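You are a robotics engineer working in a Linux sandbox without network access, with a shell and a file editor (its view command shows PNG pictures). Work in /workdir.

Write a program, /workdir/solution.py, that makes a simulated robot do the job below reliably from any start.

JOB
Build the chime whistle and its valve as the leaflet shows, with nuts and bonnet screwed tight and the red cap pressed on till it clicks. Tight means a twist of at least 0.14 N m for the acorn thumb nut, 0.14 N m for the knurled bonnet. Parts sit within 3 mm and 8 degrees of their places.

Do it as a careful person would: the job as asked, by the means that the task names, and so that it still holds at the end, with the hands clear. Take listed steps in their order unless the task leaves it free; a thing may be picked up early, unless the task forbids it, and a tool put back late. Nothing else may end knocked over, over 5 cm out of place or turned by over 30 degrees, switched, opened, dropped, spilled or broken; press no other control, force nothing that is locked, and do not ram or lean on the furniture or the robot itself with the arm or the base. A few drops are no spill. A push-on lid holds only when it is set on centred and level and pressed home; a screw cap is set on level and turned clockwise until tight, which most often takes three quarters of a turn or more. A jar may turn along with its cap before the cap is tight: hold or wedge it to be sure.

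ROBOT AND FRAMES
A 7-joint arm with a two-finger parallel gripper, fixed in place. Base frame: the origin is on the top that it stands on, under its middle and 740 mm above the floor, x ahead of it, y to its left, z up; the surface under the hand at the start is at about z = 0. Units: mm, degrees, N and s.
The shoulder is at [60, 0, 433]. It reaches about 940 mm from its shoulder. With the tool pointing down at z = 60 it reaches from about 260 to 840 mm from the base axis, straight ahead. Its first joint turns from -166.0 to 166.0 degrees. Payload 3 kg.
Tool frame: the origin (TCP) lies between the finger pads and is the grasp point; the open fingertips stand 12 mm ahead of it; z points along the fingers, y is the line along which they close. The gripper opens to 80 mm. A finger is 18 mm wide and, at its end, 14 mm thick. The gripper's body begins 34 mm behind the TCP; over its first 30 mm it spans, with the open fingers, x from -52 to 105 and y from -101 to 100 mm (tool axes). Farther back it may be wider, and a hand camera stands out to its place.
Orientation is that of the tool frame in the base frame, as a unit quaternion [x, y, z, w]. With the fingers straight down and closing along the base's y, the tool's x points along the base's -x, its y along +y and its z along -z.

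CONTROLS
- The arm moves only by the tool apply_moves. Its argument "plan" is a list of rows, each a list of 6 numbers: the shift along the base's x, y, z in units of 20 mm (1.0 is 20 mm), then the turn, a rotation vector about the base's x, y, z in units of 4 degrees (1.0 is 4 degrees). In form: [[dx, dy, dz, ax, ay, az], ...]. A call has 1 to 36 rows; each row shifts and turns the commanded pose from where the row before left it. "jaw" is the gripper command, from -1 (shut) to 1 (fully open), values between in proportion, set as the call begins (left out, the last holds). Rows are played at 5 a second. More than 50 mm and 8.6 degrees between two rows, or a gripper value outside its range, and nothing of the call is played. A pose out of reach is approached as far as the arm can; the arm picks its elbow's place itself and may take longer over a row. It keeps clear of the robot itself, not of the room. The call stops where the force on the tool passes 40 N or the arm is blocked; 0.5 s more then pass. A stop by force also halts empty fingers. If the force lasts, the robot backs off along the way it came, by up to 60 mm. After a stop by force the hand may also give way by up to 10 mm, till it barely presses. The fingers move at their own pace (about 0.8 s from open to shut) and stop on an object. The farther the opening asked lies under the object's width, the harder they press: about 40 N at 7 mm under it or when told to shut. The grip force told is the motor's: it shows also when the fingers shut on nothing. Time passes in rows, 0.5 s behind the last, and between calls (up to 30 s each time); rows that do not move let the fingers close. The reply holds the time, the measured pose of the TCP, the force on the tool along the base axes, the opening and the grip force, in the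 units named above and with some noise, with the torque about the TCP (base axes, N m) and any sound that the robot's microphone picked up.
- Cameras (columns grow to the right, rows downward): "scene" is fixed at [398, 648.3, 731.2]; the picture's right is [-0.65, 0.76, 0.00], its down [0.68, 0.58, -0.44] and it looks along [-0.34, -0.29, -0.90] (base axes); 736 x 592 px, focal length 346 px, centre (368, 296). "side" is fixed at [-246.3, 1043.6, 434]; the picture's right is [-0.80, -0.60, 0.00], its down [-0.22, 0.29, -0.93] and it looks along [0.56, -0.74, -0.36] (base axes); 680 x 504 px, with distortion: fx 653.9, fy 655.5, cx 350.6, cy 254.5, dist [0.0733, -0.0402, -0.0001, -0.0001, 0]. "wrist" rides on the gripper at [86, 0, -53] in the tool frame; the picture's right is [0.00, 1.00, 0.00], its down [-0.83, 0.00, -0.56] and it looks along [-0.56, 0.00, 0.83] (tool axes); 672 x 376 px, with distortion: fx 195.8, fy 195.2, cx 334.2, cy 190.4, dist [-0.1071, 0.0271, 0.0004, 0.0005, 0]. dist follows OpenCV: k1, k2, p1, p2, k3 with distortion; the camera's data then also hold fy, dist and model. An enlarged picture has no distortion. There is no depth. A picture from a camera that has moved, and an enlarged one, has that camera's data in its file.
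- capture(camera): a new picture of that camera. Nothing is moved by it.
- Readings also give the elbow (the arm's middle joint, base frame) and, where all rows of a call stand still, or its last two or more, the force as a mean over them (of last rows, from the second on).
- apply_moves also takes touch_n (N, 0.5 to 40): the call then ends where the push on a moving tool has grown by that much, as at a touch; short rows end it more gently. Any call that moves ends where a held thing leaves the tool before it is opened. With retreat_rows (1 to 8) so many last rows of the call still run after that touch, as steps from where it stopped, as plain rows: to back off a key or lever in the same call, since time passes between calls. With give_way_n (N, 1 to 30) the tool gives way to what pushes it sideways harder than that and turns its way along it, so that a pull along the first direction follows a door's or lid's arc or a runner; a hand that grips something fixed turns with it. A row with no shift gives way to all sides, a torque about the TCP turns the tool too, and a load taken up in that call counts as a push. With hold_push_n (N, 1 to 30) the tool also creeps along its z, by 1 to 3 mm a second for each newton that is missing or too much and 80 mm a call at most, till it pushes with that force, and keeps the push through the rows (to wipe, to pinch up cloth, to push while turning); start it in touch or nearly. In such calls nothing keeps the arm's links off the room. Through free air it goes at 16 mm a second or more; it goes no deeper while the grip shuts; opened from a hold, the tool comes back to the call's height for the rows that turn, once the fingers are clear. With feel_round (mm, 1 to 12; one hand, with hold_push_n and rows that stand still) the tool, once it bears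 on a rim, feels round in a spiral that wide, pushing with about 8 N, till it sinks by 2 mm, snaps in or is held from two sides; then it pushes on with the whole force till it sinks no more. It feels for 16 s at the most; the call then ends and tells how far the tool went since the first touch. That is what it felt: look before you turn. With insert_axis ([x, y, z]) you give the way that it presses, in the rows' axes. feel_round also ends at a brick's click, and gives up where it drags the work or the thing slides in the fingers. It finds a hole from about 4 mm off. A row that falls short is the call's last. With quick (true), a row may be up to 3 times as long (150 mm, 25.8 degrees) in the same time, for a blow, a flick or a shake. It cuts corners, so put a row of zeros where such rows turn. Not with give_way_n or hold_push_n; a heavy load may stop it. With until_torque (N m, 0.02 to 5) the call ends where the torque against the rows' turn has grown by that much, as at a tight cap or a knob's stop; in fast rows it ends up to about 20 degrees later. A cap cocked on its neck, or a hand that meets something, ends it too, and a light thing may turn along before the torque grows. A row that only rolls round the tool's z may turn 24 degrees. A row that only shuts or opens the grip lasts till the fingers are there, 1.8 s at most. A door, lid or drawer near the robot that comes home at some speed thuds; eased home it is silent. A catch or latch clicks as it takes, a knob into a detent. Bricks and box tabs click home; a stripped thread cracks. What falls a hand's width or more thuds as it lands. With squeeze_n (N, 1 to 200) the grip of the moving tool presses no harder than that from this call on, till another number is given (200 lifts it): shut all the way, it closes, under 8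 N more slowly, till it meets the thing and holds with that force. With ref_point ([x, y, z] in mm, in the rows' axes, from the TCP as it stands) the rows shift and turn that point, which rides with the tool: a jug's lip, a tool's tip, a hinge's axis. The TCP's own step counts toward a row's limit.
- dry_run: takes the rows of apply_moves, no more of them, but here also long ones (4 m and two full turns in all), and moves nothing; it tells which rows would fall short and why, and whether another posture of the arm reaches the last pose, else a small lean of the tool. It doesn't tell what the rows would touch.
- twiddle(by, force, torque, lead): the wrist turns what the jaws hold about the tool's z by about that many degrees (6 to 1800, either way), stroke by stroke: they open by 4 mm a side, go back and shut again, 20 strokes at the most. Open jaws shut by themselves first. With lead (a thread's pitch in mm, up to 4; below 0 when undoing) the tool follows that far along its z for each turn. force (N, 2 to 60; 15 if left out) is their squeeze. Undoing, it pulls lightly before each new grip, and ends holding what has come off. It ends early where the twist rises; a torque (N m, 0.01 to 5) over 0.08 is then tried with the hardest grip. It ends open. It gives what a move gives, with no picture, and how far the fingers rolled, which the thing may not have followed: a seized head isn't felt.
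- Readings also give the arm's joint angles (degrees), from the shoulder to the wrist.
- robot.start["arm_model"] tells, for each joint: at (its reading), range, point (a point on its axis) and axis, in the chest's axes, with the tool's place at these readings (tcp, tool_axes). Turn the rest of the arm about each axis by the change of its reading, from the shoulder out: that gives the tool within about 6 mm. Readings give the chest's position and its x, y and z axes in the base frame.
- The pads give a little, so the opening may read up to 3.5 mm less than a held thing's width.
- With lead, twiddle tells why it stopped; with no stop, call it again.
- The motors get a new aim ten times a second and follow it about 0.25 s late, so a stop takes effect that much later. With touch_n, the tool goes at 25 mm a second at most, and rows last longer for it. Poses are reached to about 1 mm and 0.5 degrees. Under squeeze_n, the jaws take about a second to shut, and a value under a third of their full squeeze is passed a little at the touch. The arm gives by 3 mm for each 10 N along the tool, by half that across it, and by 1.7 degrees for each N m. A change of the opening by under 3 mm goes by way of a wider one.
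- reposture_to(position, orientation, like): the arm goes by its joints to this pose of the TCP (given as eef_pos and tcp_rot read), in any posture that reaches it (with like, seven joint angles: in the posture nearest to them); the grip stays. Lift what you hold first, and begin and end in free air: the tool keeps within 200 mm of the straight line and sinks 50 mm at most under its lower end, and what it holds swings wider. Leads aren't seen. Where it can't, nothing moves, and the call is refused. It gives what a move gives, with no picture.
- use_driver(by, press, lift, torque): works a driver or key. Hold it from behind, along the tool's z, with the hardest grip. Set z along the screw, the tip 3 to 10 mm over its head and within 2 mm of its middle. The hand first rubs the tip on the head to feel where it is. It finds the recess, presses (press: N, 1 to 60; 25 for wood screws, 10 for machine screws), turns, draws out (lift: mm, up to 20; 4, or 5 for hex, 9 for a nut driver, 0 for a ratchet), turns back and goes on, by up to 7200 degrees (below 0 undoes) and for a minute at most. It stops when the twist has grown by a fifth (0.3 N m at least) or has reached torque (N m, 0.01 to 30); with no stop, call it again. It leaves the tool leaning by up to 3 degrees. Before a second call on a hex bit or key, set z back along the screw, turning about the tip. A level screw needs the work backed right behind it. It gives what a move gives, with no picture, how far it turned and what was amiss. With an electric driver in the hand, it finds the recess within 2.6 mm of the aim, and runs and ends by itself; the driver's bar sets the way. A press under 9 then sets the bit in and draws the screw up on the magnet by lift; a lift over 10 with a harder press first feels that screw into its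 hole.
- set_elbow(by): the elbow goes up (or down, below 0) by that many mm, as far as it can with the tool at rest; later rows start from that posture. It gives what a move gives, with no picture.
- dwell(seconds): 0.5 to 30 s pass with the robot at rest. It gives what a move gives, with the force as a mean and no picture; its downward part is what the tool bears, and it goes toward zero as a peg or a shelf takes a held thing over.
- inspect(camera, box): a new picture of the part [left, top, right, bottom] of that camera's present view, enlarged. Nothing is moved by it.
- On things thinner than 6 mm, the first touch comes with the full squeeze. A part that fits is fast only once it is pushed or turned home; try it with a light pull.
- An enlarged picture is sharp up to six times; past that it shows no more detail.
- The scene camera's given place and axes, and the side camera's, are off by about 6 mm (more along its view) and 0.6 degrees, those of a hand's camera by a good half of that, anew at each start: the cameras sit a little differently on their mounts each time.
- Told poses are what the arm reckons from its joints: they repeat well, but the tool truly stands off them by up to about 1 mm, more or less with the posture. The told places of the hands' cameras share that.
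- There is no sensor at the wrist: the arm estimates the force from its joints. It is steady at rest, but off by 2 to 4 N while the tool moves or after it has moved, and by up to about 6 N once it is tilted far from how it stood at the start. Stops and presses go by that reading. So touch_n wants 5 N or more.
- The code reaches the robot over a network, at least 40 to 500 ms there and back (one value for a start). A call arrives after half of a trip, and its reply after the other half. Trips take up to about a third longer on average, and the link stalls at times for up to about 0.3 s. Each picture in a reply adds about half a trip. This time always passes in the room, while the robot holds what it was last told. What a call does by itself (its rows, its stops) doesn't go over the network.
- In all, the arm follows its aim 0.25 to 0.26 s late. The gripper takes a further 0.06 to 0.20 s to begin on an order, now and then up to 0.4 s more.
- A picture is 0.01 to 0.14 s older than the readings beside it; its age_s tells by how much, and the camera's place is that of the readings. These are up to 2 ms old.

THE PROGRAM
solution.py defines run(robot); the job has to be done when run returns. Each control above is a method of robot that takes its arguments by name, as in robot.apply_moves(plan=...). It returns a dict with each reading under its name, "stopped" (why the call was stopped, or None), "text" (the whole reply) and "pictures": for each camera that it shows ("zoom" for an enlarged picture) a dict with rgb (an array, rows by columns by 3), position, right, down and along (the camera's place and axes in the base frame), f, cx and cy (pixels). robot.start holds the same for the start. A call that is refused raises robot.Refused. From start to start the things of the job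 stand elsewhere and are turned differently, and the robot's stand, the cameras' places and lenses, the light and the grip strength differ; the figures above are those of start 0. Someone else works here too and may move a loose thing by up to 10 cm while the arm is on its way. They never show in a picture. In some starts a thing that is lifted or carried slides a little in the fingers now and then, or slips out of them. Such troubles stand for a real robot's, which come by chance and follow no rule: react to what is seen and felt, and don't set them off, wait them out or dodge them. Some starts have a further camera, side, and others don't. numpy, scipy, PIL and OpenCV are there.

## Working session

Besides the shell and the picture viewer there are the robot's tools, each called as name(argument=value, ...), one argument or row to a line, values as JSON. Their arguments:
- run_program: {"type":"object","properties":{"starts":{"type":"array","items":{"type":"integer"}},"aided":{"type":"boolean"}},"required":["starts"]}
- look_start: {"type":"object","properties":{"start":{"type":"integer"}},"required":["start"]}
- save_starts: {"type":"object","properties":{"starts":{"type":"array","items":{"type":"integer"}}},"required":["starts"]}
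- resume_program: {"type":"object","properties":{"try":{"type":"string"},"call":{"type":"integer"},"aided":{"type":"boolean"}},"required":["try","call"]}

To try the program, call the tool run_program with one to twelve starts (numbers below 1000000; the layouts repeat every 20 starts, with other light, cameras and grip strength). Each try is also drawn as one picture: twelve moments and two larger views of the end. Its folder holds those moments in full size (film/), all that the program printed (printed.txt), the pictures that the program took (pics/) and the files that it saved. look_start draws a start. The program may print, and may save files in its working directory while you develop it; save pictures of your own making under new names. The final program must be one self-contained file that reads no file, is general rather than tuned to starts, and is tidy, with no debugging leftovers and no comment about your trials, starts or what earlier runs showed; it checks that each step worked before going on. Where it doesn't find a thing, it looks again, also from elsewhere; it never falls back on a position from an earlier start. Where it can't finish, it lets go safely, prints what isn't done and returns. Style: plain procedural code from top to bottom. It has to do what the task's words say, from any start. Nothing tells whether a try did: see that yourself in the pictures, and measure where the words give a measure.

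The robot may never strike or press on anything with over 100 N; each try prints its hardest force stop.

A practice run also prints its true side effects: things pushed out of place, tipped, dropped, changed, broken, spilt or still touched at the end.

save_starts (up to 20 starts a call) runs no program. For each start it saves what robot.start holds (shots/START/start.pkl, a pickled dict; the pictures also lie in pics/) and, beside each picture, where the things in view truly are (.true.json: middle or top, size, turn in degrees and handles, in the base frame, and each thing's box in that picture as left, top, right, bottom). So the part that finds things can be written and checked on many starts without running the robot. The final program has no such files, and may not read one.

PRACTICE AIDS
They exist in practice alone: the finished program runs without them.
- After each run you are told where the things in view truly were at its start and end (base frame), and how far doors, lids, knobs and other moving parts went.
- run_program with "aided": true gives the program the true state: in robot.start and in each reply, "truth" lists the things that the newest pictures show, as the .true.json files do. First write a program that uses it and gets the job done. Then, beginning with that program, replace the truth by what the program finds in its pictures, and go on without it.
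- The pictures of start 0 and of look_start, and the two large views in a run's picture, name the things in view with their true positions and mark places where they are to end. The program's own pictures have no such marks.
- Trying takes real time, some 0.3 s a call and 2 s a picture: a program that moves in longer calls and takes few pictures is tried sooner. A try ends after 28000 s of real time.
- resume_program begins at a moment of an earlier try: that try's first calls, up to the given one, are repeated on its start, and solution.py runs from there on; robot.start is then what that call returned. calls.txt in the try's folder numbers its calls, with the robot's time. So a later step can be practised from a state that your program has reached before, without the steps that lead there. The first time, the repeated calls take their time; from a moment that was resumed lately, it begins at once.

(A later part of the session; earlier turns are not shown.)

```bash
cd /workdir && cat src/30_camera.py src/32_colour.py src/35_models.py src/40_arm.py
```

```text
# ---------------------------------------------------------------- pictures

def as_view(picture):
    """A picture with its camera: told_p and told_R as reported, p and R as corrected."""
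    axes = np.array([picture['right'], picture['down'], picture['along']], float)
    u, _, vt = np.linalg.svd(axes)
    place = np.array(picture['position'], float)
    return dict(rgb=np.asarray(picture['rgb']), p=place, R=u @ vt, told_p=place, told_R=u @ vt,
                f=np.array([picture['f'], picture.get('fy', picture['f'])], float),
                c=np.array([picture['cx'], picture['cy']], float) - 0.5, dist=picture.get('dist'))


def correct(view, error):
    """Applies a mounting error (shift in mm, turn in degrees, both in the camera's axes)."""
    view['p'] = view['told_p'] + error[:3] @ view['told_R']
    view['R'] = spin(error[3:]) @ view['told_R']
    return view


def project(view, points):
    """Pixel places of points; those behind the camera come to lie far outside the picture."""
    q = (np.asarray(points, float) - view['p']) @ view['R'].T
    xy = q[..., :2] / np.maximum(q[..., 2:], 1e-3)
    if view['dist'] is not None:
        r2 = np.minimum((xy ** 2).sum(-1, keepdims=True), 4.0)
        xy = xy * (1 + view['dist'][0] * r2 + view['dist'][1] * r2 ** 2)
    return xy * view['f'] / np.maximum(np.abs(xy * view['f']).max(-1, keepdims=True) / 2e4, 1) + view['c']


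def sight(view, pixels):
    """Unit rays through pixels."""
    seen = (np.asarray(pixels, float) - view['c']) / view['f']
    xy = seen
    if view['dist'] is not None:
        for _ in range(12):
            r2 = np.minimum((xy ** 2).sum(-1, keepdims=True), 4.0)
            xy = seen / (1 + view['dist'][0] * r2 + view['dist'][1] * r2 ** 2)
    return unit(xy @ view['R'][:2] + view['R'][2])


def at_height(view, pixels, z):
    rays = sight(view, pixels)
    return view['p'] + rays * ((z - view['p'][2]) / np.minimum(rays[..., 2:], -1e-3))


def in_picture(view, pixels, border=0):
    height, width = view['rgb'].shape[:2]
    return np.all((pixels >= border) & (pixels <= [width - 1 - border, height - 1 - border]), -1)


def sample(image, pixels):
    """Interpolated values of an image at pixel places; zero outside it."""
    flat = pixels.reshape(-1, 2).astype(np.float32)
    count = len(flat)
    flat = np.vstack([flat, np.zeros((-count % 512 + 512, 2), np.float32)]).reshape(-1, 512, 2)
    values = cv2.remap(image, flat, None, cv2.INTER_LINEAR)
    return values.reshape((-1,) + image.shape[2:])[:count].reshape(pixels.shape[:-1] + image.shape[2:])


def gradients(view):
    """Colour gradients in which changes of hue count for more than changes of brightness."""
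    if 'gradients' not in view:
        log = np.log(cv2.GaussianBlur(view['rgb'].astype(np.float32), (0, 0), 1.2) + 12)
        tone = np.dstack([0.6 * log.mean(2), 1.5 * (log[..., 0] - log[..., 1]), log[..., 2] - log[..., :2].mean(2)])
        view['gradients'] = [cv2.Sobel(tone, cv2.CV_32F, dx, 1 - dx, scale=0.125) for dx in (1, 0)]
    return view['gradients']


# ---------------------------------------------------------------- fitting models to edges

def outline(shape, foot, axis, eye, step=1.0):
    """Points on the edges of a turned part that can be seen from the eye, and their directions."""
    frame = frame_about(axis, eye - foot + 1e-6)
    far, _, high = (eye - foot) @ frame
    profile, normal = shape['profile'], shape['normal']
    points, tangents = [], []
    for k, (r, h) in enumerate(profile):
        phi = np.linspace(0, 2 * np.pi, max(12, int(2 * np.pi * r / step)), endpoint=False)
        facing = [n[0] * (far * np.cos(phi) - r) + n[1] * (high - h) > 0 for n in (normal[k - 1], normal[k])]
        phi = phi[(facing[0] | facing[1]) if shape['sharp'][k] else (facing[0] != facing[1]) & (r > 0.5)]
        points.append(np.column_stack([r * np.cos(phi), r * np.sin(phi), np.full(len(phi), h)]))
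        tangents.append(np.column_stack([-np.sin(phi), np.cos(phi), 0 * phi]))
        dr, dh = profile[(k + 1) % len(profile)] - profile[k]
        cosine = (r * normal[k, 0] - normal[k, 1] * (high - h)) / (far * normal[k, 0] + 1e-9)
        if dh > 0 and abs(cosine) < 1:
            count = max(1, int(np.hypot(dr, dh) / step))
            share = (np.arange(count)[:, None] + 0.5) / count
            for sine in (np.sqrt(1 - cosine ** 2), -np.sqrt(1 - cosine ** 2)):
                way = np.array([dr * cosine, dr * sine, dh])
                points.append([r * cosine, r * sine, h] + share * way)
                tangents.append(np.tile(unit(way), (count, 1)))
    points, tangents = np.vstack(points), np.vstack(tangents)
    reach = np.arange(0.8, np.hypot(2 * shape['radius'], shape['height']), 0.7)
    path = points[:, None] + unit([far, 0, high] - points)[:, None] * reach[:, None]
    rows = np.clip(np.rint(path[..., 2] * 10 + 1).astype(int), 0, shape['solid'].shape[0] - 1)
    columns = np.minimum(np.rint(np.hypot(path[..., 0], path[..., 1]) * 10).astype(int), shape['solid'].shape[1] - 1)
    clear = ~shape['solid'][rows, columns].any(1)
    return foot + points[clear] @ frame.T, tangents[clear] @ frame.T


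def edge_profiles(view, points, tangents, span):
    """Edge strength across model edges, span mm to either side of each."""
    pixels = project(view, points)
    along = unit(project(view, points + 0.2 * tangents) - pixels)
    across = along[:, ::-1] * [1, -1]
    scale = view['f'][0] / np.median((points - view['p']) @ view['R'][2])
    offsets = np.arange(-int(span * scale) - 3, int(span * scale) + 4, 1.0)
    spots = pixels[:, None] + offsets[:, None] * across[:, None]
    slope = 0
    for slide in (-2, 0, 2):
        gx, gy = (sample(g, spots + slide * along[:, None]) for g in gradients(view))
        slope = slope + gx * across[:, None, :1] + gy * across[:, None, 1:]
    strength = np.linalg.norm(slope, axis=2) / 3 * in_picture(view, spots, 3)
    return pixels, across, offsets, strength, scale


def fit_edges(views, model, start, prior, spans, keep=None):
    """Fits parameters so that the model's edges lie on the pictures' edges.

    model(view, values) gives visible edge points, their directions and a function that projects
    those points for other values. prior holds how far each value may be expected to stray from
    start; spans are the search widths in mm, round by round. Gives the values, the share of the
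    model's edges that found support, and the values' standard errors."""
    values, prior = np.array(start, float), np.array(prior, float)
    support, normal = 0.0, np.diag(prior ** -2)
    for span in spans:
        rows = []
        for view in views:
            points, tangents, reproject = model(view, values)
            use = in_picture(view, project(view, points), 4) & ~behind_hand(view, points)
            if keep is not None:
                use &= keep(view, points)
            if use.sum() < 8:
                continue
            pixels, across, offsets, strength, scale = edge_profiles(view, points[use], tangents[use], 2 * span)
            left, middle, right = strength[:, :-2], strength[:, 1:-1], strength[:, 2:]
            peak = (middle > left) & (middle >= right)
            where = offsets[1:-1] + 0.5 * np.clip((right - left) / np.maximum(2 * middle - left - right, 1e-6), -1, 1)
            worth = peak * middle ** 2 / (middle ** 2 + EDGE_CONTRAST ** 2)
            jacobian = np.stack([((reproject(values + 0.01 * e)[use] - pixels) * across).sum(1) / 0.01
                                 for e in np.eye(len(values))], 1)
            rows.append((jacobian / scale, where / scale, worth, np.full(len(pixels), np.hypot(span, 0.7 / scale))))
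        if not rows:
            return values, 0.0, prior
        change = np.zeros(len(values))
        for _ in range(5):
            normal, pull, found = np.diag(prior ** -2), (start - values) / prior ** 2, []
            for jacobian, where, worth, width in rows:
                vote = worth * np.exp(-0.5 * ((where - (jacobian @ change)[:, None]) / width[:, None]) ** 2)
                found.append(vote.max(1))
                vote = vote / (vote.sum(1, keepdims=True) + 0.3) / (8 * width[:, None] ** 2)
                normal += jacobian.T @ (jacobian * vote.sum(1)[:, None])
                pull += jacobian.T @ (vote * where).sum(1)
            change = np.linalg.solve(normal, pull)
        values = values + change
        support = np.concatenate(found).mean()
    return values, support, np.sqrt(np.diag(np.linalg.inv(normal)))


def behind_hand(view, points):
    """Whether the fingers or the gripper's body hide points in a picture from the wrist."""
    hidden = np.zeros(points.shape[:-1], bool)
    if 'tool' in view:
        p, R, opening = view['tool']
        local, eye = (points - p) @ R, (view['p'] - p) @ R
        for low, high in hand_boxes(opening)[:7]:
            hidden |= crosses_box(local, eye, low - 0.7, high + 0.7)
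    return hidden


def paint(view, image, points, value):
    """Fills the outline of a convex body, or of as much of it as lies before the camera."""
    depth = (points - view['p']) @ view['R'][2] - 8
    a, b = np.nonzero((depth[:, None] > 0) & (depth < 0))
    points = np.vstack([points[depth > 0], points[a] + (points[b] - points[a]) * (depth[a] / (depth[a] - depth[b]))[:, None]])
    if len(points):
        cv2.fillConvexPoly(image, cv2.convexHull(np.rint(project(view, points)).astype(np.int32)), value)


def uncovered(view):
    """A mask of the pixels that do not show the hand."""
    if 'uncovered' not in view:
        view['uncovered'] = np.ones(view['rgb'].shape[:2], np.float32)
        p, R, opening = view['tool']
        for low, high in hand_boxes(opening)[:7]:
            paint(view, view['uncovered'], p + box_edges(low - 1.5, high + 1.5, 10)[0] @ R.T, 0)
    return view['uncovered']


def part_model(shape, pose_of, step=1.0):
    """The edge model of a turned part whose foot and axis are pose_of(values)."""
    def model(view, values):
        foot, axis = pose_of(values)
        points, tangents = outline(shape, foot, axis, view['p'], step)

        def reproject(other):
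            new_foot, new_axis = pose_of(other)
            return project(view, new_foot + (points - foot) + np.cross(np.cross(axis, new_axis), points - foot))
        return points, tangents, reproject
    return model


def best_shift(view, points, tangents, span):
    """The shift across the line of sight, of up to span mm, that lays edges best on the picture."""
    use = in_picture(view, project(view, points), 4) & ~behind_hand(view, points)
    if use.sum() < 8:
        return np.zeros(3)
    points = points[use]
    pixels = project(view, points)
    across = unit(project(view, points + 0.2 * tangents[use]) - pixels)[:, ::-1] * [1, -1]
    scale = view['f'][0] / np.median((points - view['p']) @ view['R'][2])
    steps = np.arange(-span * scale, span * scale + 1, max(1.5, span * scale / 24))
    shifts = np.stack(np.meshgrid(steps, steps), -1).reshape(-1, 2)
    every = max(1, len(pixels) // 200)
    gx, gy = (sample(g, pixels[::every] + shifts[:, None]) for g in gradients(view))
    strength = ((gx * across[::every, :1] + gy * across[::every, 1:]) ** 2).sum(2)
    other = ((gx * across[::every, 1:] - gy * across[::every, :1]) ** 2).sum(2)
    score = (strength / (strength + 3 * other + EDGE_CONTRAST ** 2)).mean(1)
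    return shifts[score.argmax()] / scale @ view['R'][:2]
# ---------------------------------------------------------------- colours

def ramp(values, zero, one):
    return np.clip((values - zero) / (one - zero), 0, 1)


def chroma(rgb):
    """Red and blue against green, and green itself, as logarithms."""
    log = np.log(cv2.GaussianBlur(rgb.astype(np.float32), (0, 0), 0.9) + 6)
    return np.dstack([log[..., 0] - log[..., 1], log[..., 2] - log[..., 1], log[..., 1]])


def table_colour(views):
    """The colour of the green table top, against which all other colours are told."""
    tones = np.vstack([chroma(view['rgb'])[::3, ::3].reshape(-1, 3) for view in views])
    return np.median(tones[(tones[:, 0] + tones[:, 1] < -0.2) & (tones[:, 0] < -0.07)], 0).astype(np.float32)


def colours(cell, view):
    """How much each pixel looks like each material, from 0 to 1."""
    if 'colours' not in view:
        red, blue, light = np.moveaxis(chroma(view['rgb']) - cell['green'], 2, 0)
        yellow = ramp(blue, -0.11, -0.22) * ramp(red, 0.0, 0.08)
        plain = ramp(blue, 0.16, 0.07) * (1 - yellow)
        grey = ramp(blue, 0.07, 0.16) * ramp(red, 0.48, 0.34)
        rust = ramp(red, 0.47, 0.55) * ramp(blue, 0.04, -0.04)
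        view['colours'] = dict(table=plain * ramp(red, 0.22, 0.1), wood=plain * ramp(red, 0.22, 0.32) * (1 - rust), grey=grey,
                               paper=grey * ramp(light, -0.15, 0.1), steel=grey * ramp(light, -1.1, -0.6),
                               brass=np.maximum(yellow, rust), red=ramp(red, 0.55, 0.9) * ramp(blue, -0.2, -0.05))
    return view['colours']
def manifold_edges(cell, eye):
    """The edges of the manifold and of what is built on it that can be seen from the eye, in its own frame."""
    things = FITTINGS + [(SHAPES[part['name']], part['foot']) for part in cell['built']]
    edges = [box_edges(low, high, 4, eye) for low, high in (PLATE, BAR)]
    edges = [(points[points[:, 2] > box[0, 2]], ways[points[:, 2] > box[0, 2]]) for (points, ways), box in zip(edges, (PLATE, BAR))]
    edges += [outline(shape, foot, UP, eye, 1.2) for shape, foot in things]
    points, tangents = (np.vstack(column) for column in zip(*edges))
    owner = np.repeat(np.arange(len(edges)), [len(edge[0]) for edge in edges]) - 2
    hidden = crosses_box(points, eye, BAR[0] + 0.5, BAR[1] - 0.5)
    for k, (shape, foot) in enumerate(things):
        hidden |= (owner != k) & behind_part(shape, foot, UP, points, eye)
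    return points[~hidden], tangents[~hidden]


def fit_manifold(cell, views, pose, prior, spans, keep=None):
    """Fits the manifold's x, y, yaw and z and the six figures of the camera's mounting error."""
    def model(view, values):
        correct(view, values[4:])
        points, tangents = manifold_edges(cell, relative(values, view['p']) - values[3] * UP)

        def reproject(other):
            return project(correct(dict(view), other[4:]), placed(other, points) + other[3] * UP)
        return placed(values, points) + values[3] * UP, tangents @ turn(2, values[2]).T, reproject
    return fit_edges(views, model, np.concatenate([pose[:3], [0], cell['error']]), prior, spans, keep)


def fit_part(views, part, prior, spans, frame=None, keep=None):
    """Fits a part's middle (three figures, along frame) and the turn of its axis about frame's axes."""
    shape, centre = SHAPES[part['name']], middle(part)
    frame = np.eye(3) if frame is None else frame

    def pose_of(values):
        axis = spin(frame @ values[3:]) @ part['axis']
        return centre + frame @ values[:3] - axis * shape['height'] / 2, axis
    values, support, _ = fit_edges(views, part_model(shape, pose_of), np.zeros(6), prior, spans, keep)
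    foot, axis = pose_of(values)
    return dict(part, foot=foot, axis=axis), support
# ---------------------------------------------------------------- the arm and the room around it

SHOULDER = np.array([60.0, 0.0, 433.0])
LIMITS = np.array([[-161, 161], [-97, 97], [-161, 161], [8, 171.5], [-161, 161], [-30, 177], [-205, 115]], float)
SENSES = np.array([1, 1, 1, -1, 1, -1, 1])
LINKS = np.array([(0, 0, 0), (0, 0, -90), (0, 316, 90), (82.5, 0, 90), (-82.5, 384, -90), (0, 0, 90), (88, 0, 90)])
FLANGE = 207.0
TUCKED = np.array([0, -25, 0, 145, 0, 60, 0.0])
SWIVELS = 90 * np.linspace(-1, 1, 91) * np.abs(np.linspace(-1, 1, 91)) ** 1.2
ARM_BALLS = np.array([(2, 0, 0, -70, 65), (2, 82, 40, 0, 65), (3, 0, 0, 40, 65), (4, 0, 0, -240, 62), (4, 0, 35, -165, 55),
                      (4, 0, 80, -85, 42), (4, 0, 70, 0, 62), (5, 0, 0, 0, 58), (5, 88, 35, 0, 56), (5, 88, -25, 0, 52)])



def forward(joints):
    """Origins and axes of the seven links and of the tool, for rows of joint readings."""
    turns = turn(0, LINKS[:, 2]) @ turn(2, np.asarray(joints, float) * SENSES + [0, 0, 0, 0, 0, 180, 180])
    p, R, points, frames = SHOULDER, np.eye(3), [], []
    for k, (a, d, _) in enumerate(LINKS):
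        p, R = p + a * R[..., 0], R @ turns[..., k, :, :]
        p = p + d * R[..., 2]
        points.append(p)
        frames.append(R)
    return np.stack(points + [p + FLANGE * R[..., 2]], -2), np.stack(frames + [R], -3)


def track(posture, p, R):
    """The postures that the arm passes on a straight move to a tool pose; None if a joint would meet its stop."""
    origins, frames = forward(posture)
    start, start_R = origins[-1], frames[-1]
    low, high = np.minimum(LIMITS[:, 0], posture) - 0.8, np.maximum(LIMITS[:, 1], posture) + 0.8
    twist, postures = spin_of(R @ start_R.T), []
    count = int(max(np.linalg.norm(p - start) / 11, np.linalg.norm(twist) / 4)) + 1
    for share in np.minimum(np.arange(1, count + 2) / count, 1):
        axes = frames[:7, :, 2] * SENSES[:, None]
        jacobian = np.vstack([np.cross(axes, origins[-1] - origins[:7]).T, 300 * axes.T])
        error = np.append(start + share * (p - start) - origins[-1], 300 * np.radians(spin_of(spin(share * twist) @ start_R @ frames[-1].T)))
        change = np.degrees(jacobian.T @ np.linalg.solve(jacobian @ jacobian.T + np.eye(6), error))
        posture = posture + change
        if np.abs(change).max() > 13 or np.any((posture < low) | (posture > high)):
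            return None
        origins, frames = forward(posture)
        postures.append(posture)
    return np.array(postures)


def inverse(p, R):
    """The postures that reach a tool pose, for a range of angles of the last joint."""
    last = (np.append(SWIVELS, SWIVELS + 180) - heading(R.T @ (p - SHOULDER)) + 225) % 360 - 225
    R6 = R @ turn(2, -(last + 180)) @ turn(0, -90)
    wrist = p - FLANGE * R[:, 2] - 88 * R6[..., 0]
    back = np.einsum('nji,nj->ni', R6, SHOULDER - wrist)
    upper, lower = np.hypot(316, 82.5), np.hypot(384, 82.5)
    with np.errstate(invalid='ignore'):
        inner = np.arccos((upper ** 2 + lower ** 2 - (back ** 2).sum(1)) / (2 * upper * lower))
        q4 = inner - np.arctan2(82.5, 316) - np.arctan2(82.5, 384) - np.pi
        across = 82.5 - 82.5 * np.cos(q4) - 316 * np.sin(q4)
        along = -384 + 82.5 * np.sin(q4) - 316 * np.cos(q4)
        spread = np.arccos(along / np.hypot(back[:, 0], back[:, 1]))
    found = []
    for side in (1, -1):
        q6 = np.arctan2(back[:, 0], back[:, 1]) + side * spread
        R5 = R6 @ turn(2, -np.degrees(q6)) @ turn(0, -90)
        local = np.einsum('nji,nj->ni', R5, SHOULDER - wrist)
        q5 = np.arctan2(-local[:, 1] * np.sign(across), local[:, 0] * np.sign(across))
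        R3 = R5 @ turn(2, -np.degrees(q5)) @ turn(0, 90) @ turn(2, -np.degrees(q4)) @ turn(0, -90)
        for flip in (1, -1):
            q1 = np.arctan2(flip * R3[:, 1, 2], flip * R3[:, 0, 2])
            q2 = flip * np.arccos(np.clip(R3[:, 2, 2], -1, 1))
            q3 = np.arctan2(flip * R3[:, 2, 1], -flip * R3[:, 2, 0])
            q = np.degrees(np.stack([q1, q2, q3, -q4, q5, np.pi - q6], 1))
            found.append(np.column_stack([(q + 180) % 360 - 180, last]))
    found = np.vstack(found)
    return found[np.all((found > LIMITS[:, 0]) & (found < LIMITS[:, 1]), 1)]
```

```bash
cd /workdir && cat src/42_room.py src/45_furniture.py src/47_parts.py
```

```text
def surface(part):
    """Points on the outside of a part, in the frame that its foot and axis are given in."""
    return part['foot'] + SHAPES[part['name']]['skin'] @ frame_about(part['axis']).T


def middle(part):
    return part['foot'] + part['axis'] * SHAPES[part['name']]['height'] / 2


def room_of(cell, without=None, pegs=True):
    """What the robot must keep off: big things as blocks, small things as points."""
    blocks = [(np.zeros(3), np.eye(3), np.array([(-3000, -3000, -500), (3000, 3000, 0.3)])), (np.zeros(3), np.eye(3), STAND)]
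    points = [np.zeros((0, 3))] + [surface(part) for part in cell['loose'] if part is not without]
    if cell['wall'] is not None:
        blocks.append((placed(cell['wall'], np.zeros(3)), turn(2, cell['wall'][2]), np.array([(-12, -3000, 0), (3000, 3000, 3000)])))
    if cell['leaflet'] is not None:
        origin, R = placed(cell['leaflet'], np.zeros(3)), turn(2, cell['leaflet'][2])
        blocks.append((origin, R @ turn(1, LEAFLET_LEAN), LEAFLET + [(-6, -6, 0), (60, 6, 8)]))
        blocks.append((origin, R, EASEL))
    for board in cell['boards']:
        blocks.append((placed(board, np.zeros(3)), turn(2, board[2]), BOARD))
        points += [placed(board, [(x + dx, y + dy, z) for x, y in PEGS for dx, dy in 4 * CIRCLE[::5] for z in (16, 23, 30)])] * pegs
    if cell['manifold'] is not None:
        pose = cell['manifold']
        blocks += [(placed(pose, np.zeros(3)), turn(2, pose[2]), box) for box in (PLATE, BAR + [(0, 0, 0), (17, 0, 0)])]
        points += [placed(pose, foot + shape['skin']) for shape, foot in FITTINGS]
        points += [placed(pose, surface(part)) for part in cell['built']]
    return [np.array(column, float) for column in zip(*blocks)], np.vstack(points)


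def block_distance(room, points):
    origins, frames, boxes = room[0]
    return box_distance((points - origins[:, None]) @ frames, boxes[:, :1], boxes[:, 1:]).min(0)


@lru_cache(maxsize=None)
def hand_model(opening):
    """The hand's boxes, with a margin on all but the fingers, and points along their edges."""
    boxes = hand_boxes(opening)
    boxes[6:] += [[-1.5], [1.5]]
    points = [box_edges(low, high, step=6 if k < 6 else 22)[0] for k, (low, high) in enumerate(boxes)]
    return boxes, np.vstack(points + [corners(low, high) for low, high in boxes])


def hand_clearance(room, p, R, opening):
    """How far the hand stays from the room and from the robot's own column, up to 25 mm."""
    boxes, skin = hand_model(int(np.ceil(opening)))
    skin = p + skin @ R.T
    origins, frames, blocks = room[0]
    close = box_distance(((p - 120 * R[:, 2] - origins)[:, None] @ frames)[:, 0], blocks[:, 0], blocks[:, 1]) < 185
    gaps = [block_distance([(origins[close], frames[close], blocks[close])], skin).min()] if close.any() else []
    gaps.append(np.maximum(np.hypot(skin[:, 0] - SHOULDER[0], skin[:, 1]) - 85, skin[:, 2] - 520).min())
    near = room[1] @ R - p @ R
    near = near[(near[:, 2] < 35) & (near[:, 0] > -80) & (near[:, 0] < 135) & (np.abs(near[:, 1]) < 125)]
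    return min(*gaps, box_distance(near, boxes[:, :1], boxes[:, 1:]).min(initial=25))


def arm_clearance(room, postures):
    """How far the arm above the hand stays from the room, for rows of joint readings."""
    origins, frames = forward(postures)
    link = ARM_BALLS[:, 0]
    balls = origins[:, link] + np.einsum('nbij,bj->nbi', frames[:, link], ARM_BALLS[:, 1:4])
    gap = block_distance(room, balls.reshape(-1, 3)).reshape(balls.shape[:2])
    gap[:, 6:] = np.minimum(gap, np.maximum(np.linalg.norm((balls - SHOULDER)[..., :2], axis=2) - 85, balls[..., 2] - 520))[:, 6:]
    low = balls[..., 2] < 260
    if low.any() and len(room[1]):
        gap[low] = np.minimum(gap[low], np.linalg.norm(balls[low][:, None] - room[1][::7], axis=2).min(1))
    return (gap - ARM_BALLS[:, 4]).min(1) - 8


def strain(postures):
    """How awkward postures are: twisted, near a joint's stop or nearly stretched out."""
    slack = np.minimum(postures - LIMITS[:, 0], LIMITS[:, 1] - postures)
    return (np.abs(postures[:, 2]) / 40 + np.abs(postures[:, 4]) / 70 + ((np.maximum(8 - slack, 0) / 5.5) ** 2).sum(1)
            + (np.maximum(48 - postures[:, 3], 0) / 7) ** 2 + np.maximum(np.abs(postures[:, 0]) - 115, 0) / 10)


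def posture_after(room, posture, p, R):
    """The posture that a straight move ends in; None if the arm cannot make it or does not stay clear."""
    postures = track(posture, p, R)
    return None if postures is None or arm_clearance(room, postures[::-4]).min() < 0 else postures[-1]


def posture_for(room, p, R, near, weight=0.002, onward=()):
    """The easiest posture that keeps the arm clear, and its cost; or None. With places onward, the tool
    must be able to go on to them in straight moves, and the posture given is that at the last of them."""
    postures = inverse(p, R)
    if len(postures) == 0 or len(onward) and len(inverse(onward[-1], R)) == 0:
        return None
    cost = strain(postures) + weight * np.abs(postures - near).sum(1)
    for _ in range(7):
        first, least = postures[cost.argmin()], cost.min()
        posture = first if arm_clearance(room, first[None])[0] > 0 else None
        for place in onward:
            posture = posture if posture is None else posture_after(room, posture, place, R)
        if posture is not None:
            return posture, least + max(0, np.diff(strain(np.array([first, posture])))[0]) / 2
        other = np.abs(postures - first).max(1) > 18
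        postures, cost = postures[other], cost[other]
        if len(cost) == 0:
            break
    return None
# ---------------------------------------------------------------- finding the big things

def disc(size):
    return cv2.getStructuringElement(cv2.MORPH_ELLIPSE, (size, size))


def from_above(cell, views, colour, z):
    """A map of one material at height z, put together from several pictures."""
    points = np.dstack([MAP, np.full(MAP.shape[:2], float(z))])
    total, weights = 0.4e-4, 1e-4
    for view in views:
        pixels = project(view, points)
        weight = (sample(uncovered(view), pixels) > 0.99) * (600 / np.linalg.norm(points - view['p'], axis=2)) ** 6
        total, weights = total + weight * sample(colours(cell, view)[colour], pixels), weights + weight
    return (total / weights).astype(np.float32)


def best_place(patches, yaws, allowed):
    """The pose (x, y, yaw) at which rectangular patches, each with its own map, add up to most."""
    count = int(max(np.hypot(*np.abs(box).max(0)) for _, box in patches) / MAP_STEP) + 1
    offsets = MAP_STEP * np.dstack(np.meshgrid(*[np.arange(-count, count + 1)] * 2))
    crop = tuple(slice(max(0, index.min() - count), index.max() + count) for index in np.nonzero(allowed))
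    best = (-np.inf, None)
    for yaw in yaws:
        local, kernels = offsets @ turn(2, yaw)[:2, :2], {}
        for layer, (low, high) in patches:
            inside = np.all((local > low) & (local < high), 2).astype(np.float32)
            kernels[id(layer)] = layer, kernels.get(id(layer), (0, 0))[1] + inside / (inside.sum() * len(patches))
        score = allowed[crop] * sum(cv2.filter2D(layer[crop], -1, kernel, borderType=cv2.BORDER_CONSTANT) for layer, kernel in kernels.values())
        if score.max() > best[0]:
            best = score.max(), np.append(MAP[crop].reshape(-1, 2)[score.argmax()], yaw)
    return best


def strips(half_x, half_y, inner, outer):
    """Four strips along the sides of a rectangle, from inner to outer mm outside it."""
    return [np.array(box) * side for side in (1, -1) for box in (
        [(half_x + inner, -half_y), (half_x + outer, half_y)][::side], [(-half_x, half_y + inner), (half_x, half_y + outer)][::side])]


def near(place, reach):
    return np.linalg.norm(MAP - place[:2], axis=2) < reach


def fit_leaflet(views, pose, spans):
    points, tangents = (column @ turn(1, LEAFLET_LEAN).T for column in box_edges(*LEAFLET, 8))

    def model(view, values):
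        return placed(values, points), tangents @ turn(2, values[2]).T, lambda other: project(view, placed(other, points))
    return fit_edges(views, model, pose, [10, 10, 3], spans)[0]


def fit_board(views, pose, prior, spans):
    """Fits a board to its upper edges and, in enlarged pictures, to its lower ones too."""
    def model(view, values):
        points, tangents = box_edges(*BOARD, 5, relative(values, view['p']))
        use = points[:, 2] > (-1 if view['dist'] is None else 9)
        return placed(values, points[use]), tangents[use] @ turn(2, values[2]).T, lambda other: project(view, placed(other, points[use]))
    values, support, _ = fit_edges(views, model, pose, prior, spans)
    return values if support > 0.5 else pose


def find_manifold(cell, views, allowed, least):
    """The manifold's place, with its two ends not yet told apart; None if it is not in the pictures."""
    ground = from_above(cell, views, 'table', 0) + from_above(cell, views, 'wood', 10)
    plate, bar = from_above(cell, views, 'grey', PLATE[1, 2]), from_above(cell, views, 'brass', BAR[1, 2])
    patches = [(plate, box) for box in strips(*PLATE[1, :2], -20, -3)[1::2]] + [(bar, np.array([(-85, -11), (85, 11)]))] * 2
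    score, pose = best_place(patches + [(ground, box) for box in strips(*PLATE[1, :2], 6, 22)], np.arange(0, 180, 5), allowed)
    return pose if score > least else None


def find_furniture(cell, views):
    """Finds the leaflet on its easel, the wall behind it and the two boards."""
    table, wood, paper = (from_above(cell, views, *layer) for layer in (('table', 0), ('wood', BOARD[1, 2]), ('paper', 0)))
    ground, half = table + wood, LEAFLET[1, 1]
    patches = [(paper, np.array([(2, y), (22, y + half / 2)])) for y in np.arange(-2, 2) * half / 2]
    patches += [(ground, np.array([(-22, -half), (-3, half)]))] * 3
    patches += [(ground, np.array([(-5, y), (10, y + 25)])) for y in (-half - 35, half + 10)]
    away = heading(cell['manifold'] - SHOULDER)
    facing = [best_place(patches, [yaw], near(placed([*cell['manifold'][:2], yaw], [230, 0, 0]), 210)) for yaw in away + np.arange(-90, 91, 3)]
    score, pose = max(facing, key=lambda found: found[0])
    cell['leaflet'] = fit_leaflet(views, pose, [20, 14, 10, 7, 5, 3, 2]) if score > 0.6 else None
    patches = [(table, np.array([(-25, -520), (0, 520)])), (1 - ground, np.array([(0, -520), (25, 520)]))]
    behind = placed(pose, [WALL, 0, 0])
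    cell['wall'] = best_place(patches, pose[2] + np.arange(-12, 13), near(behind, 130))[1]
    top = cv2.morphologyEx((ground > 0.3).astype(np.uint8), cv2.MORPH_CLOSE, disc(25)) & near(cell['manifold'], 900)
    level = np.dstack([MAP, np.zeros(MAP.shape[:2])])
    sheet = relative(pose, level)
    top &= (relative(cell['wall'], level)[..., 0] < 0) & ((sheet[..., 0] < 10) | (np.abs(sheet[..., 1]) > half))
    cell['table'], cell['boards'] = (top & (box_distance(MAP, *STAND[:, :2]) > -40)).astype(np.float32), []
    allowed = near(cell['manifold'], 600)
    for _ in range(2):
        patches = [(wood, box) for box in strips(*BOARD[1, :2], -30, -2)] + [(table, box) for box in strips(*BOARD[1, :2], 2, 16)]
        score, pose = best_place(patches, np.arange(0, 180, 4), allowed)
        if score > 0.55:
            cell['boards'].append(pose)
            allowed &= ~near(pose, 220)
# ---------------------------------------------------------------- finding the parts

def ground_under(cell, point):
    on_board = any(np.all(np.abs(relative(board, point)[:2]) < BOARD[1, :2]) for board in cell['boards'])
    return BOARD[1, 2] if on_board else 0.0


def resting(name, spot, axis, ground):
    """A part with its middle over a spot and its lowest point on the ground."""
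    shape = SHAPES[name]
    lowest_point = (shape['profile'][:, 1] * axis[2] - shape['profile'][:, 0] * np.hypot(*axis[:2])).min()
    return dict(name=name, axis=axis, foot=np.append(spot[:2] - axis[:2] * shape['height'] / 2, ground - lowest_point))


def can_rest(cell, part, ground):
    """Whether a part's middle is over a board, if it is on one, or else the part is clear of the boards."""
    points = surface(part) if ground == 0 else middle(part)[None] * [1, 1, 0] + 5 * UP
    inside = -min([box_distance(relative(board, points), BOARD[0] - 99 * UP, BOARD[1] + 99 * UP * (ground > 0)).min()
                   for board in cell['boards']], default=99)
    return inside < 2 if ground == 0 else inside > -1


def stances(shape):
    """The directions that the axis of a part at rest can have."""
    axes = [UP] + list(pointing(np.arange(0, 360, 15), shape['rest']))
    return axes + [-UP] * (shape['kind'] in ('chamber', 'bell', 'bonnet', 'cap'))


def bodies(part):
    """The convex pieces of a part, as points."""
    frame = frame_about(part['axis'])
    return [part['foot'] + ring @ frame.T for ring in SHAPES[part['name']]['rings']]


def free_ground(cell, view):
    """A mask of the pixels that show neither the hand nor any of the big things."""
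    mask = uncovered(view).copy()
    big = [box_edges(STAND[0] - 8, STAND[1] + 8, 40)[0]]
    if cell['leaflet'] is not None:
        sheet = box_edges(LEAFLET[0] - [5, 8, 5], LEAFLET[1] + 8, 40)[0] @ turn(1, LEAFLET_LEAN).T
        big.append(placed(cell['leaflet'], np.vstack([sheet, corners(*EASEL) * [1, 1, 0]])))
    pieces = [corners(low - 2, high + 2) for low, high in (PLATE, BAR + [(0, 0, 0), (32, 0, 0)])]
    pieces += [foot + ring * [1.3, 1.3, 1.02] for shape, foot in FITTINGS for ring in shape['rings']]
    pieces += [body + 2 * unit(body - middle(part)) for part in cell['built'] for body in bodies(part)]
    for body in big + [placed(cell['manifold'], piece) for piece in pieces]:
        paint(view, mask, body, 0)
    return mask


def flatten(cell, view):
    """What a picture shows, laid out on the table top at one millimetre a pixel."""
    height, width = view['rgb'].shape[:2]
    rim = at_height(view, np.array([(0, 0), (width, 0), (0, height), (width, height)]), 0)[:, :2]
    centre = at_height(view, np.array([width, height]) / 2, 0)[:2]
    origin, end = np.maximum(rim.min(0), centre - 380) - 70, np.minimum(rim.max(0), centre + 380) + 70
    x, y = np.meshgrid(*[np.arange(a, b) for a, b in zip(origin, end)])
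    pixels = project(view, np.dstack([x, y, 0 * x]))
    known = (sample(free_ground(cell, view), pixels) > 0.99) & (sample(cell['table'], (np.dstack([x, y]) - MAP[0, 0]) / MAP_STEP) > 0.5)
    flat = dict(view=view, origin=origin, known=known.astype(np.float32))
    nearness = max(1, 0.77 * view['p'][2] / max(view['p'][2] - 82, 0.3 * view['p'][2]))
    for colour, (least, most) in COLOURS.items():
        mask = sample(colours(cell, view)[colour], pixels)
        stretch = (mask > 0.2) | (colour != 'brass') & ~in_picture(view, pixels, 1)
        expanse = cv2.morphologyEx(stretch.astype(np.uint8), cv2.MORPH_OPEN, disc(int(most * nearness) | 1))
        mask *= 1 - cv2.dilate(expanse * in_picture(view, pixels, 1), disc(9))
        flat[colour] = cv2.morphologyEx(mask * known, cv2.MORPH_CLOSE, disc(least + 2))
    flat['steel'] *= 1 - cv2.dilate(np.maximum(flat['brass'], flat['red']), disc(5))
    return flat


def silhouette(flat, part):
    """The patch of table that a part hides, as a small mask and the place of its corner."""
    eye = flat['view']['p']
    shadows = [eye[:2] + (body - eye)[:, :2] * eye[2] / (eye[2] - body[:, 2:]) - flat['origin'] for body in bodies(part)]
    corner = np.floor(np.vstack(shadows).min(0)).astype(int) - 5
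    mask = np.zeros((np.vstack(shadows).max(0).astype(int) - corner + 7)[::-1].clip(1, 400), np.float32)
    for shadow in shadows:
        cv2.fillConvexPoly(mask, cv2.convexHull(np.rint((shadow - corner) * 8).astype(np.int32)), 1, cv2.LINE_8, 3)
    return mask, corner


def window(image, corner, size):
    """A piece of an image, with zeros where it reaches beyond the image."""
    return cv2.warpAffine(image, np.array([[1, 0, -corner[0]], [0, 1, -corner[1]]], float), (int(size[1]), int(size[0])))


def coverage(flat, part):
    """How much of a part's outline is in sight, is filled by its colour, and is overrun by it."""
    mask, corner = silhouette(flat, part)
    colour, known = (window(flat[key], corner, mask.shape) for key in (SHAPES[part['name']]['colour'], 'known'))
    rim = (cv2.dilate(mask, np.ones((7, 7))) - cv2.dilate(mask, np.ones((3, 3)))) * known
    seen = (mask * known).sum()
    return seen / mask.sum(), (mask * known * colour).sum() / (seen + 1), (rim * colour).sum() / (rim.sum() + 1)


def match_outline(cell, flat, colour, name, axis, spot, reach):
    """Shifts a part by up to reach mm to where its outline covers most of a colour."""
    part = resting(name, spot, axis, ground_under(cell, spot))
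    mask, corner = silhouette(flat, part)
    gains = cv2.matchTemplate(window(colour, corner - reach, np.add(mask.shape, 2 * reach)), mask, cv2.TM_CCORR)
    shift = np.array(np.unravel_index(gains.argmax(), gains.shape)[::-1]) - reach
    return gains.max(), spot + np.append(shift, 0) * (1 - middle(part)[2] / flat['view']['p'][2])


def fit_resting(views, name, spot, axis, ground, spans):
    """Fits the place of a part at rest, and the direction of one that lies on its side."""
    lying = abs(axis[2]) < 0.99
    tilt, prior = (SHAPES[name]['rest'], [3, 3, 10, SHAPES[name]['sway']]) if lying else (180 * (axis[2] < 0), [3, 3, 0.01, 0.01])

    def pose_of(values):
        part = resting(name, spot + np.append(values[:2], 0), pointing(heading(axis) + values[2], tilt + values[3]), ground)
        return part['foot'], part['axis']
    values, support, _ = fit_edges(views, part_model(SHAPES[name], pose_of), np.zeros(4), prior, spans)
    foot, axis = pose_of(values)
    return dict(name=name, foot=foot, axis=axis), support


def settle(cell, flat, name, axis, spot, spans=(2, 1.3, 0.8, 0.5, 0.4)):
    """Fits a resting part to a picture's edges; its merit tells how well it explains the picture."""
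    best, first = dict(merit=-1), ground_under(cell, spot)
    ray = middle(resting(name, spot, axis, first)) - flat['view']['p']
    for ground in {ground_under(cell, spot + 9 * np.append(way, 0)) for way in CIRCLE[::3]}:
        part, support = fit_resting([flat['view']], name, spot + ray * (ground - first) / ray[2], axis, ground, spans)
        seen, filled, overrun = coverage(flat, part)
        merit = min(support / SHAPES[name]['crisp'], max(support, 0.7)) * min(1, filled / SHAPES[name]['filled']) * (1 - overrun)
        merit *= (1 if can_rest(cell, part, ground) else 0.75) * (1 if axis[2] > 0.99 else 0.92)
        if merit * min(1, seen + 0.15) > best['merit']:
            best = dict(part, merit=merit * min(1, seen + 0.15), likeness=merit, seen=seen)
    return best


def identify(cell, flat, colour, blob):
    """The part that best explains a patch of one colour."""
    rows, columns = np.nonzero(blob)
    gains, eye = {}, flat['view']['p']
    centre = np.append(flat['origin'] + [columns.mean(), rows.mean()], 0)
    reach, guesses = int(min(max(np.ptp(rows), np.ptp(columns)) / 2, 45)) + 6, []
    for name, shape in SHAPES.items():
        if shape['colour'] == colour:
            gains[name] = (flat[colour] - 0.45 * shape['filled']) * flat['known']
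            for axis in stances(shape):
                spot = centre + (eye - centre) * middle(resting(name, centre, axis, ground_under(cell, centre)))[2] / eye[2]
                score, spot = match_outline(cell, flat, gains[name], name, axis, spot * [1, 1, 0], reach)
                guesses.append((score * (1.1 if axis[2] > 0.99 else 1), spot, name, axis))
    guesses.sort(key=lambda guess: -guess[0])
    tried, best = [], dict(merit=0)
    for score, spot, name, axis in guesses:
        sure = best['merit'] > SURE + 0.1
        if len(tried) >= (8 if sure else 14) or score < (0.7 if sure else 0.3) * guesses[0][0]:
            break
        if all(name != other or np.dot(axis, way) < 0.8 for other, way in tried):
            tried.append((name, axis))
            part = settle(cell, flat, name, axis, match_outline(cell, flat, gains[name], name, axis, spot, 6)[1])
            best = max(best, part, key=lambda found: found['merit'])
    return best


def blobs(flat, colour):
    """The patches of one colour that nothing accounts for yet, the largest first."""
    mask = cv2.morphologyEx((flat[colour] * flat['known'] > 0.4).astype(np.uint8), cv2.MORPH_OPEN, disc(COLOURS[colour][0]))
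    _, labels, stats, _ = cv2.connectedComponentsWithStats(mask)
    return [labels == k for k in 1 + np.argsort(-stats[1:, 4]) if stats[k, 4] > (30 if colour == 'steel' else 100)]


def account_for(flat, part):
    mask, corner = silhouette(flat, part)
    flat['known'] *= 1 - window(cv2.dilate(mask, np.ones((7, 7))), -corner, flat['known'].shape)


def parts_in(cell, flat):
    """The parts in a picture that nothing accounts for yet."""
    found = []
    for colour in COLOURS:
        for blob in blobs(flat, colour)[:8]:
            for _ in range(4):
                rest = [piece for piece in blobs(flat, colour) if (piece & blob).any()]
                part = identify(cell, flat, colour, rest[0]) if rest else dict(merit=0)
                if part['merit'] < DOUBTFUL:
                    break
                found.append(part)
                account_for(flat, part)
    return found
```

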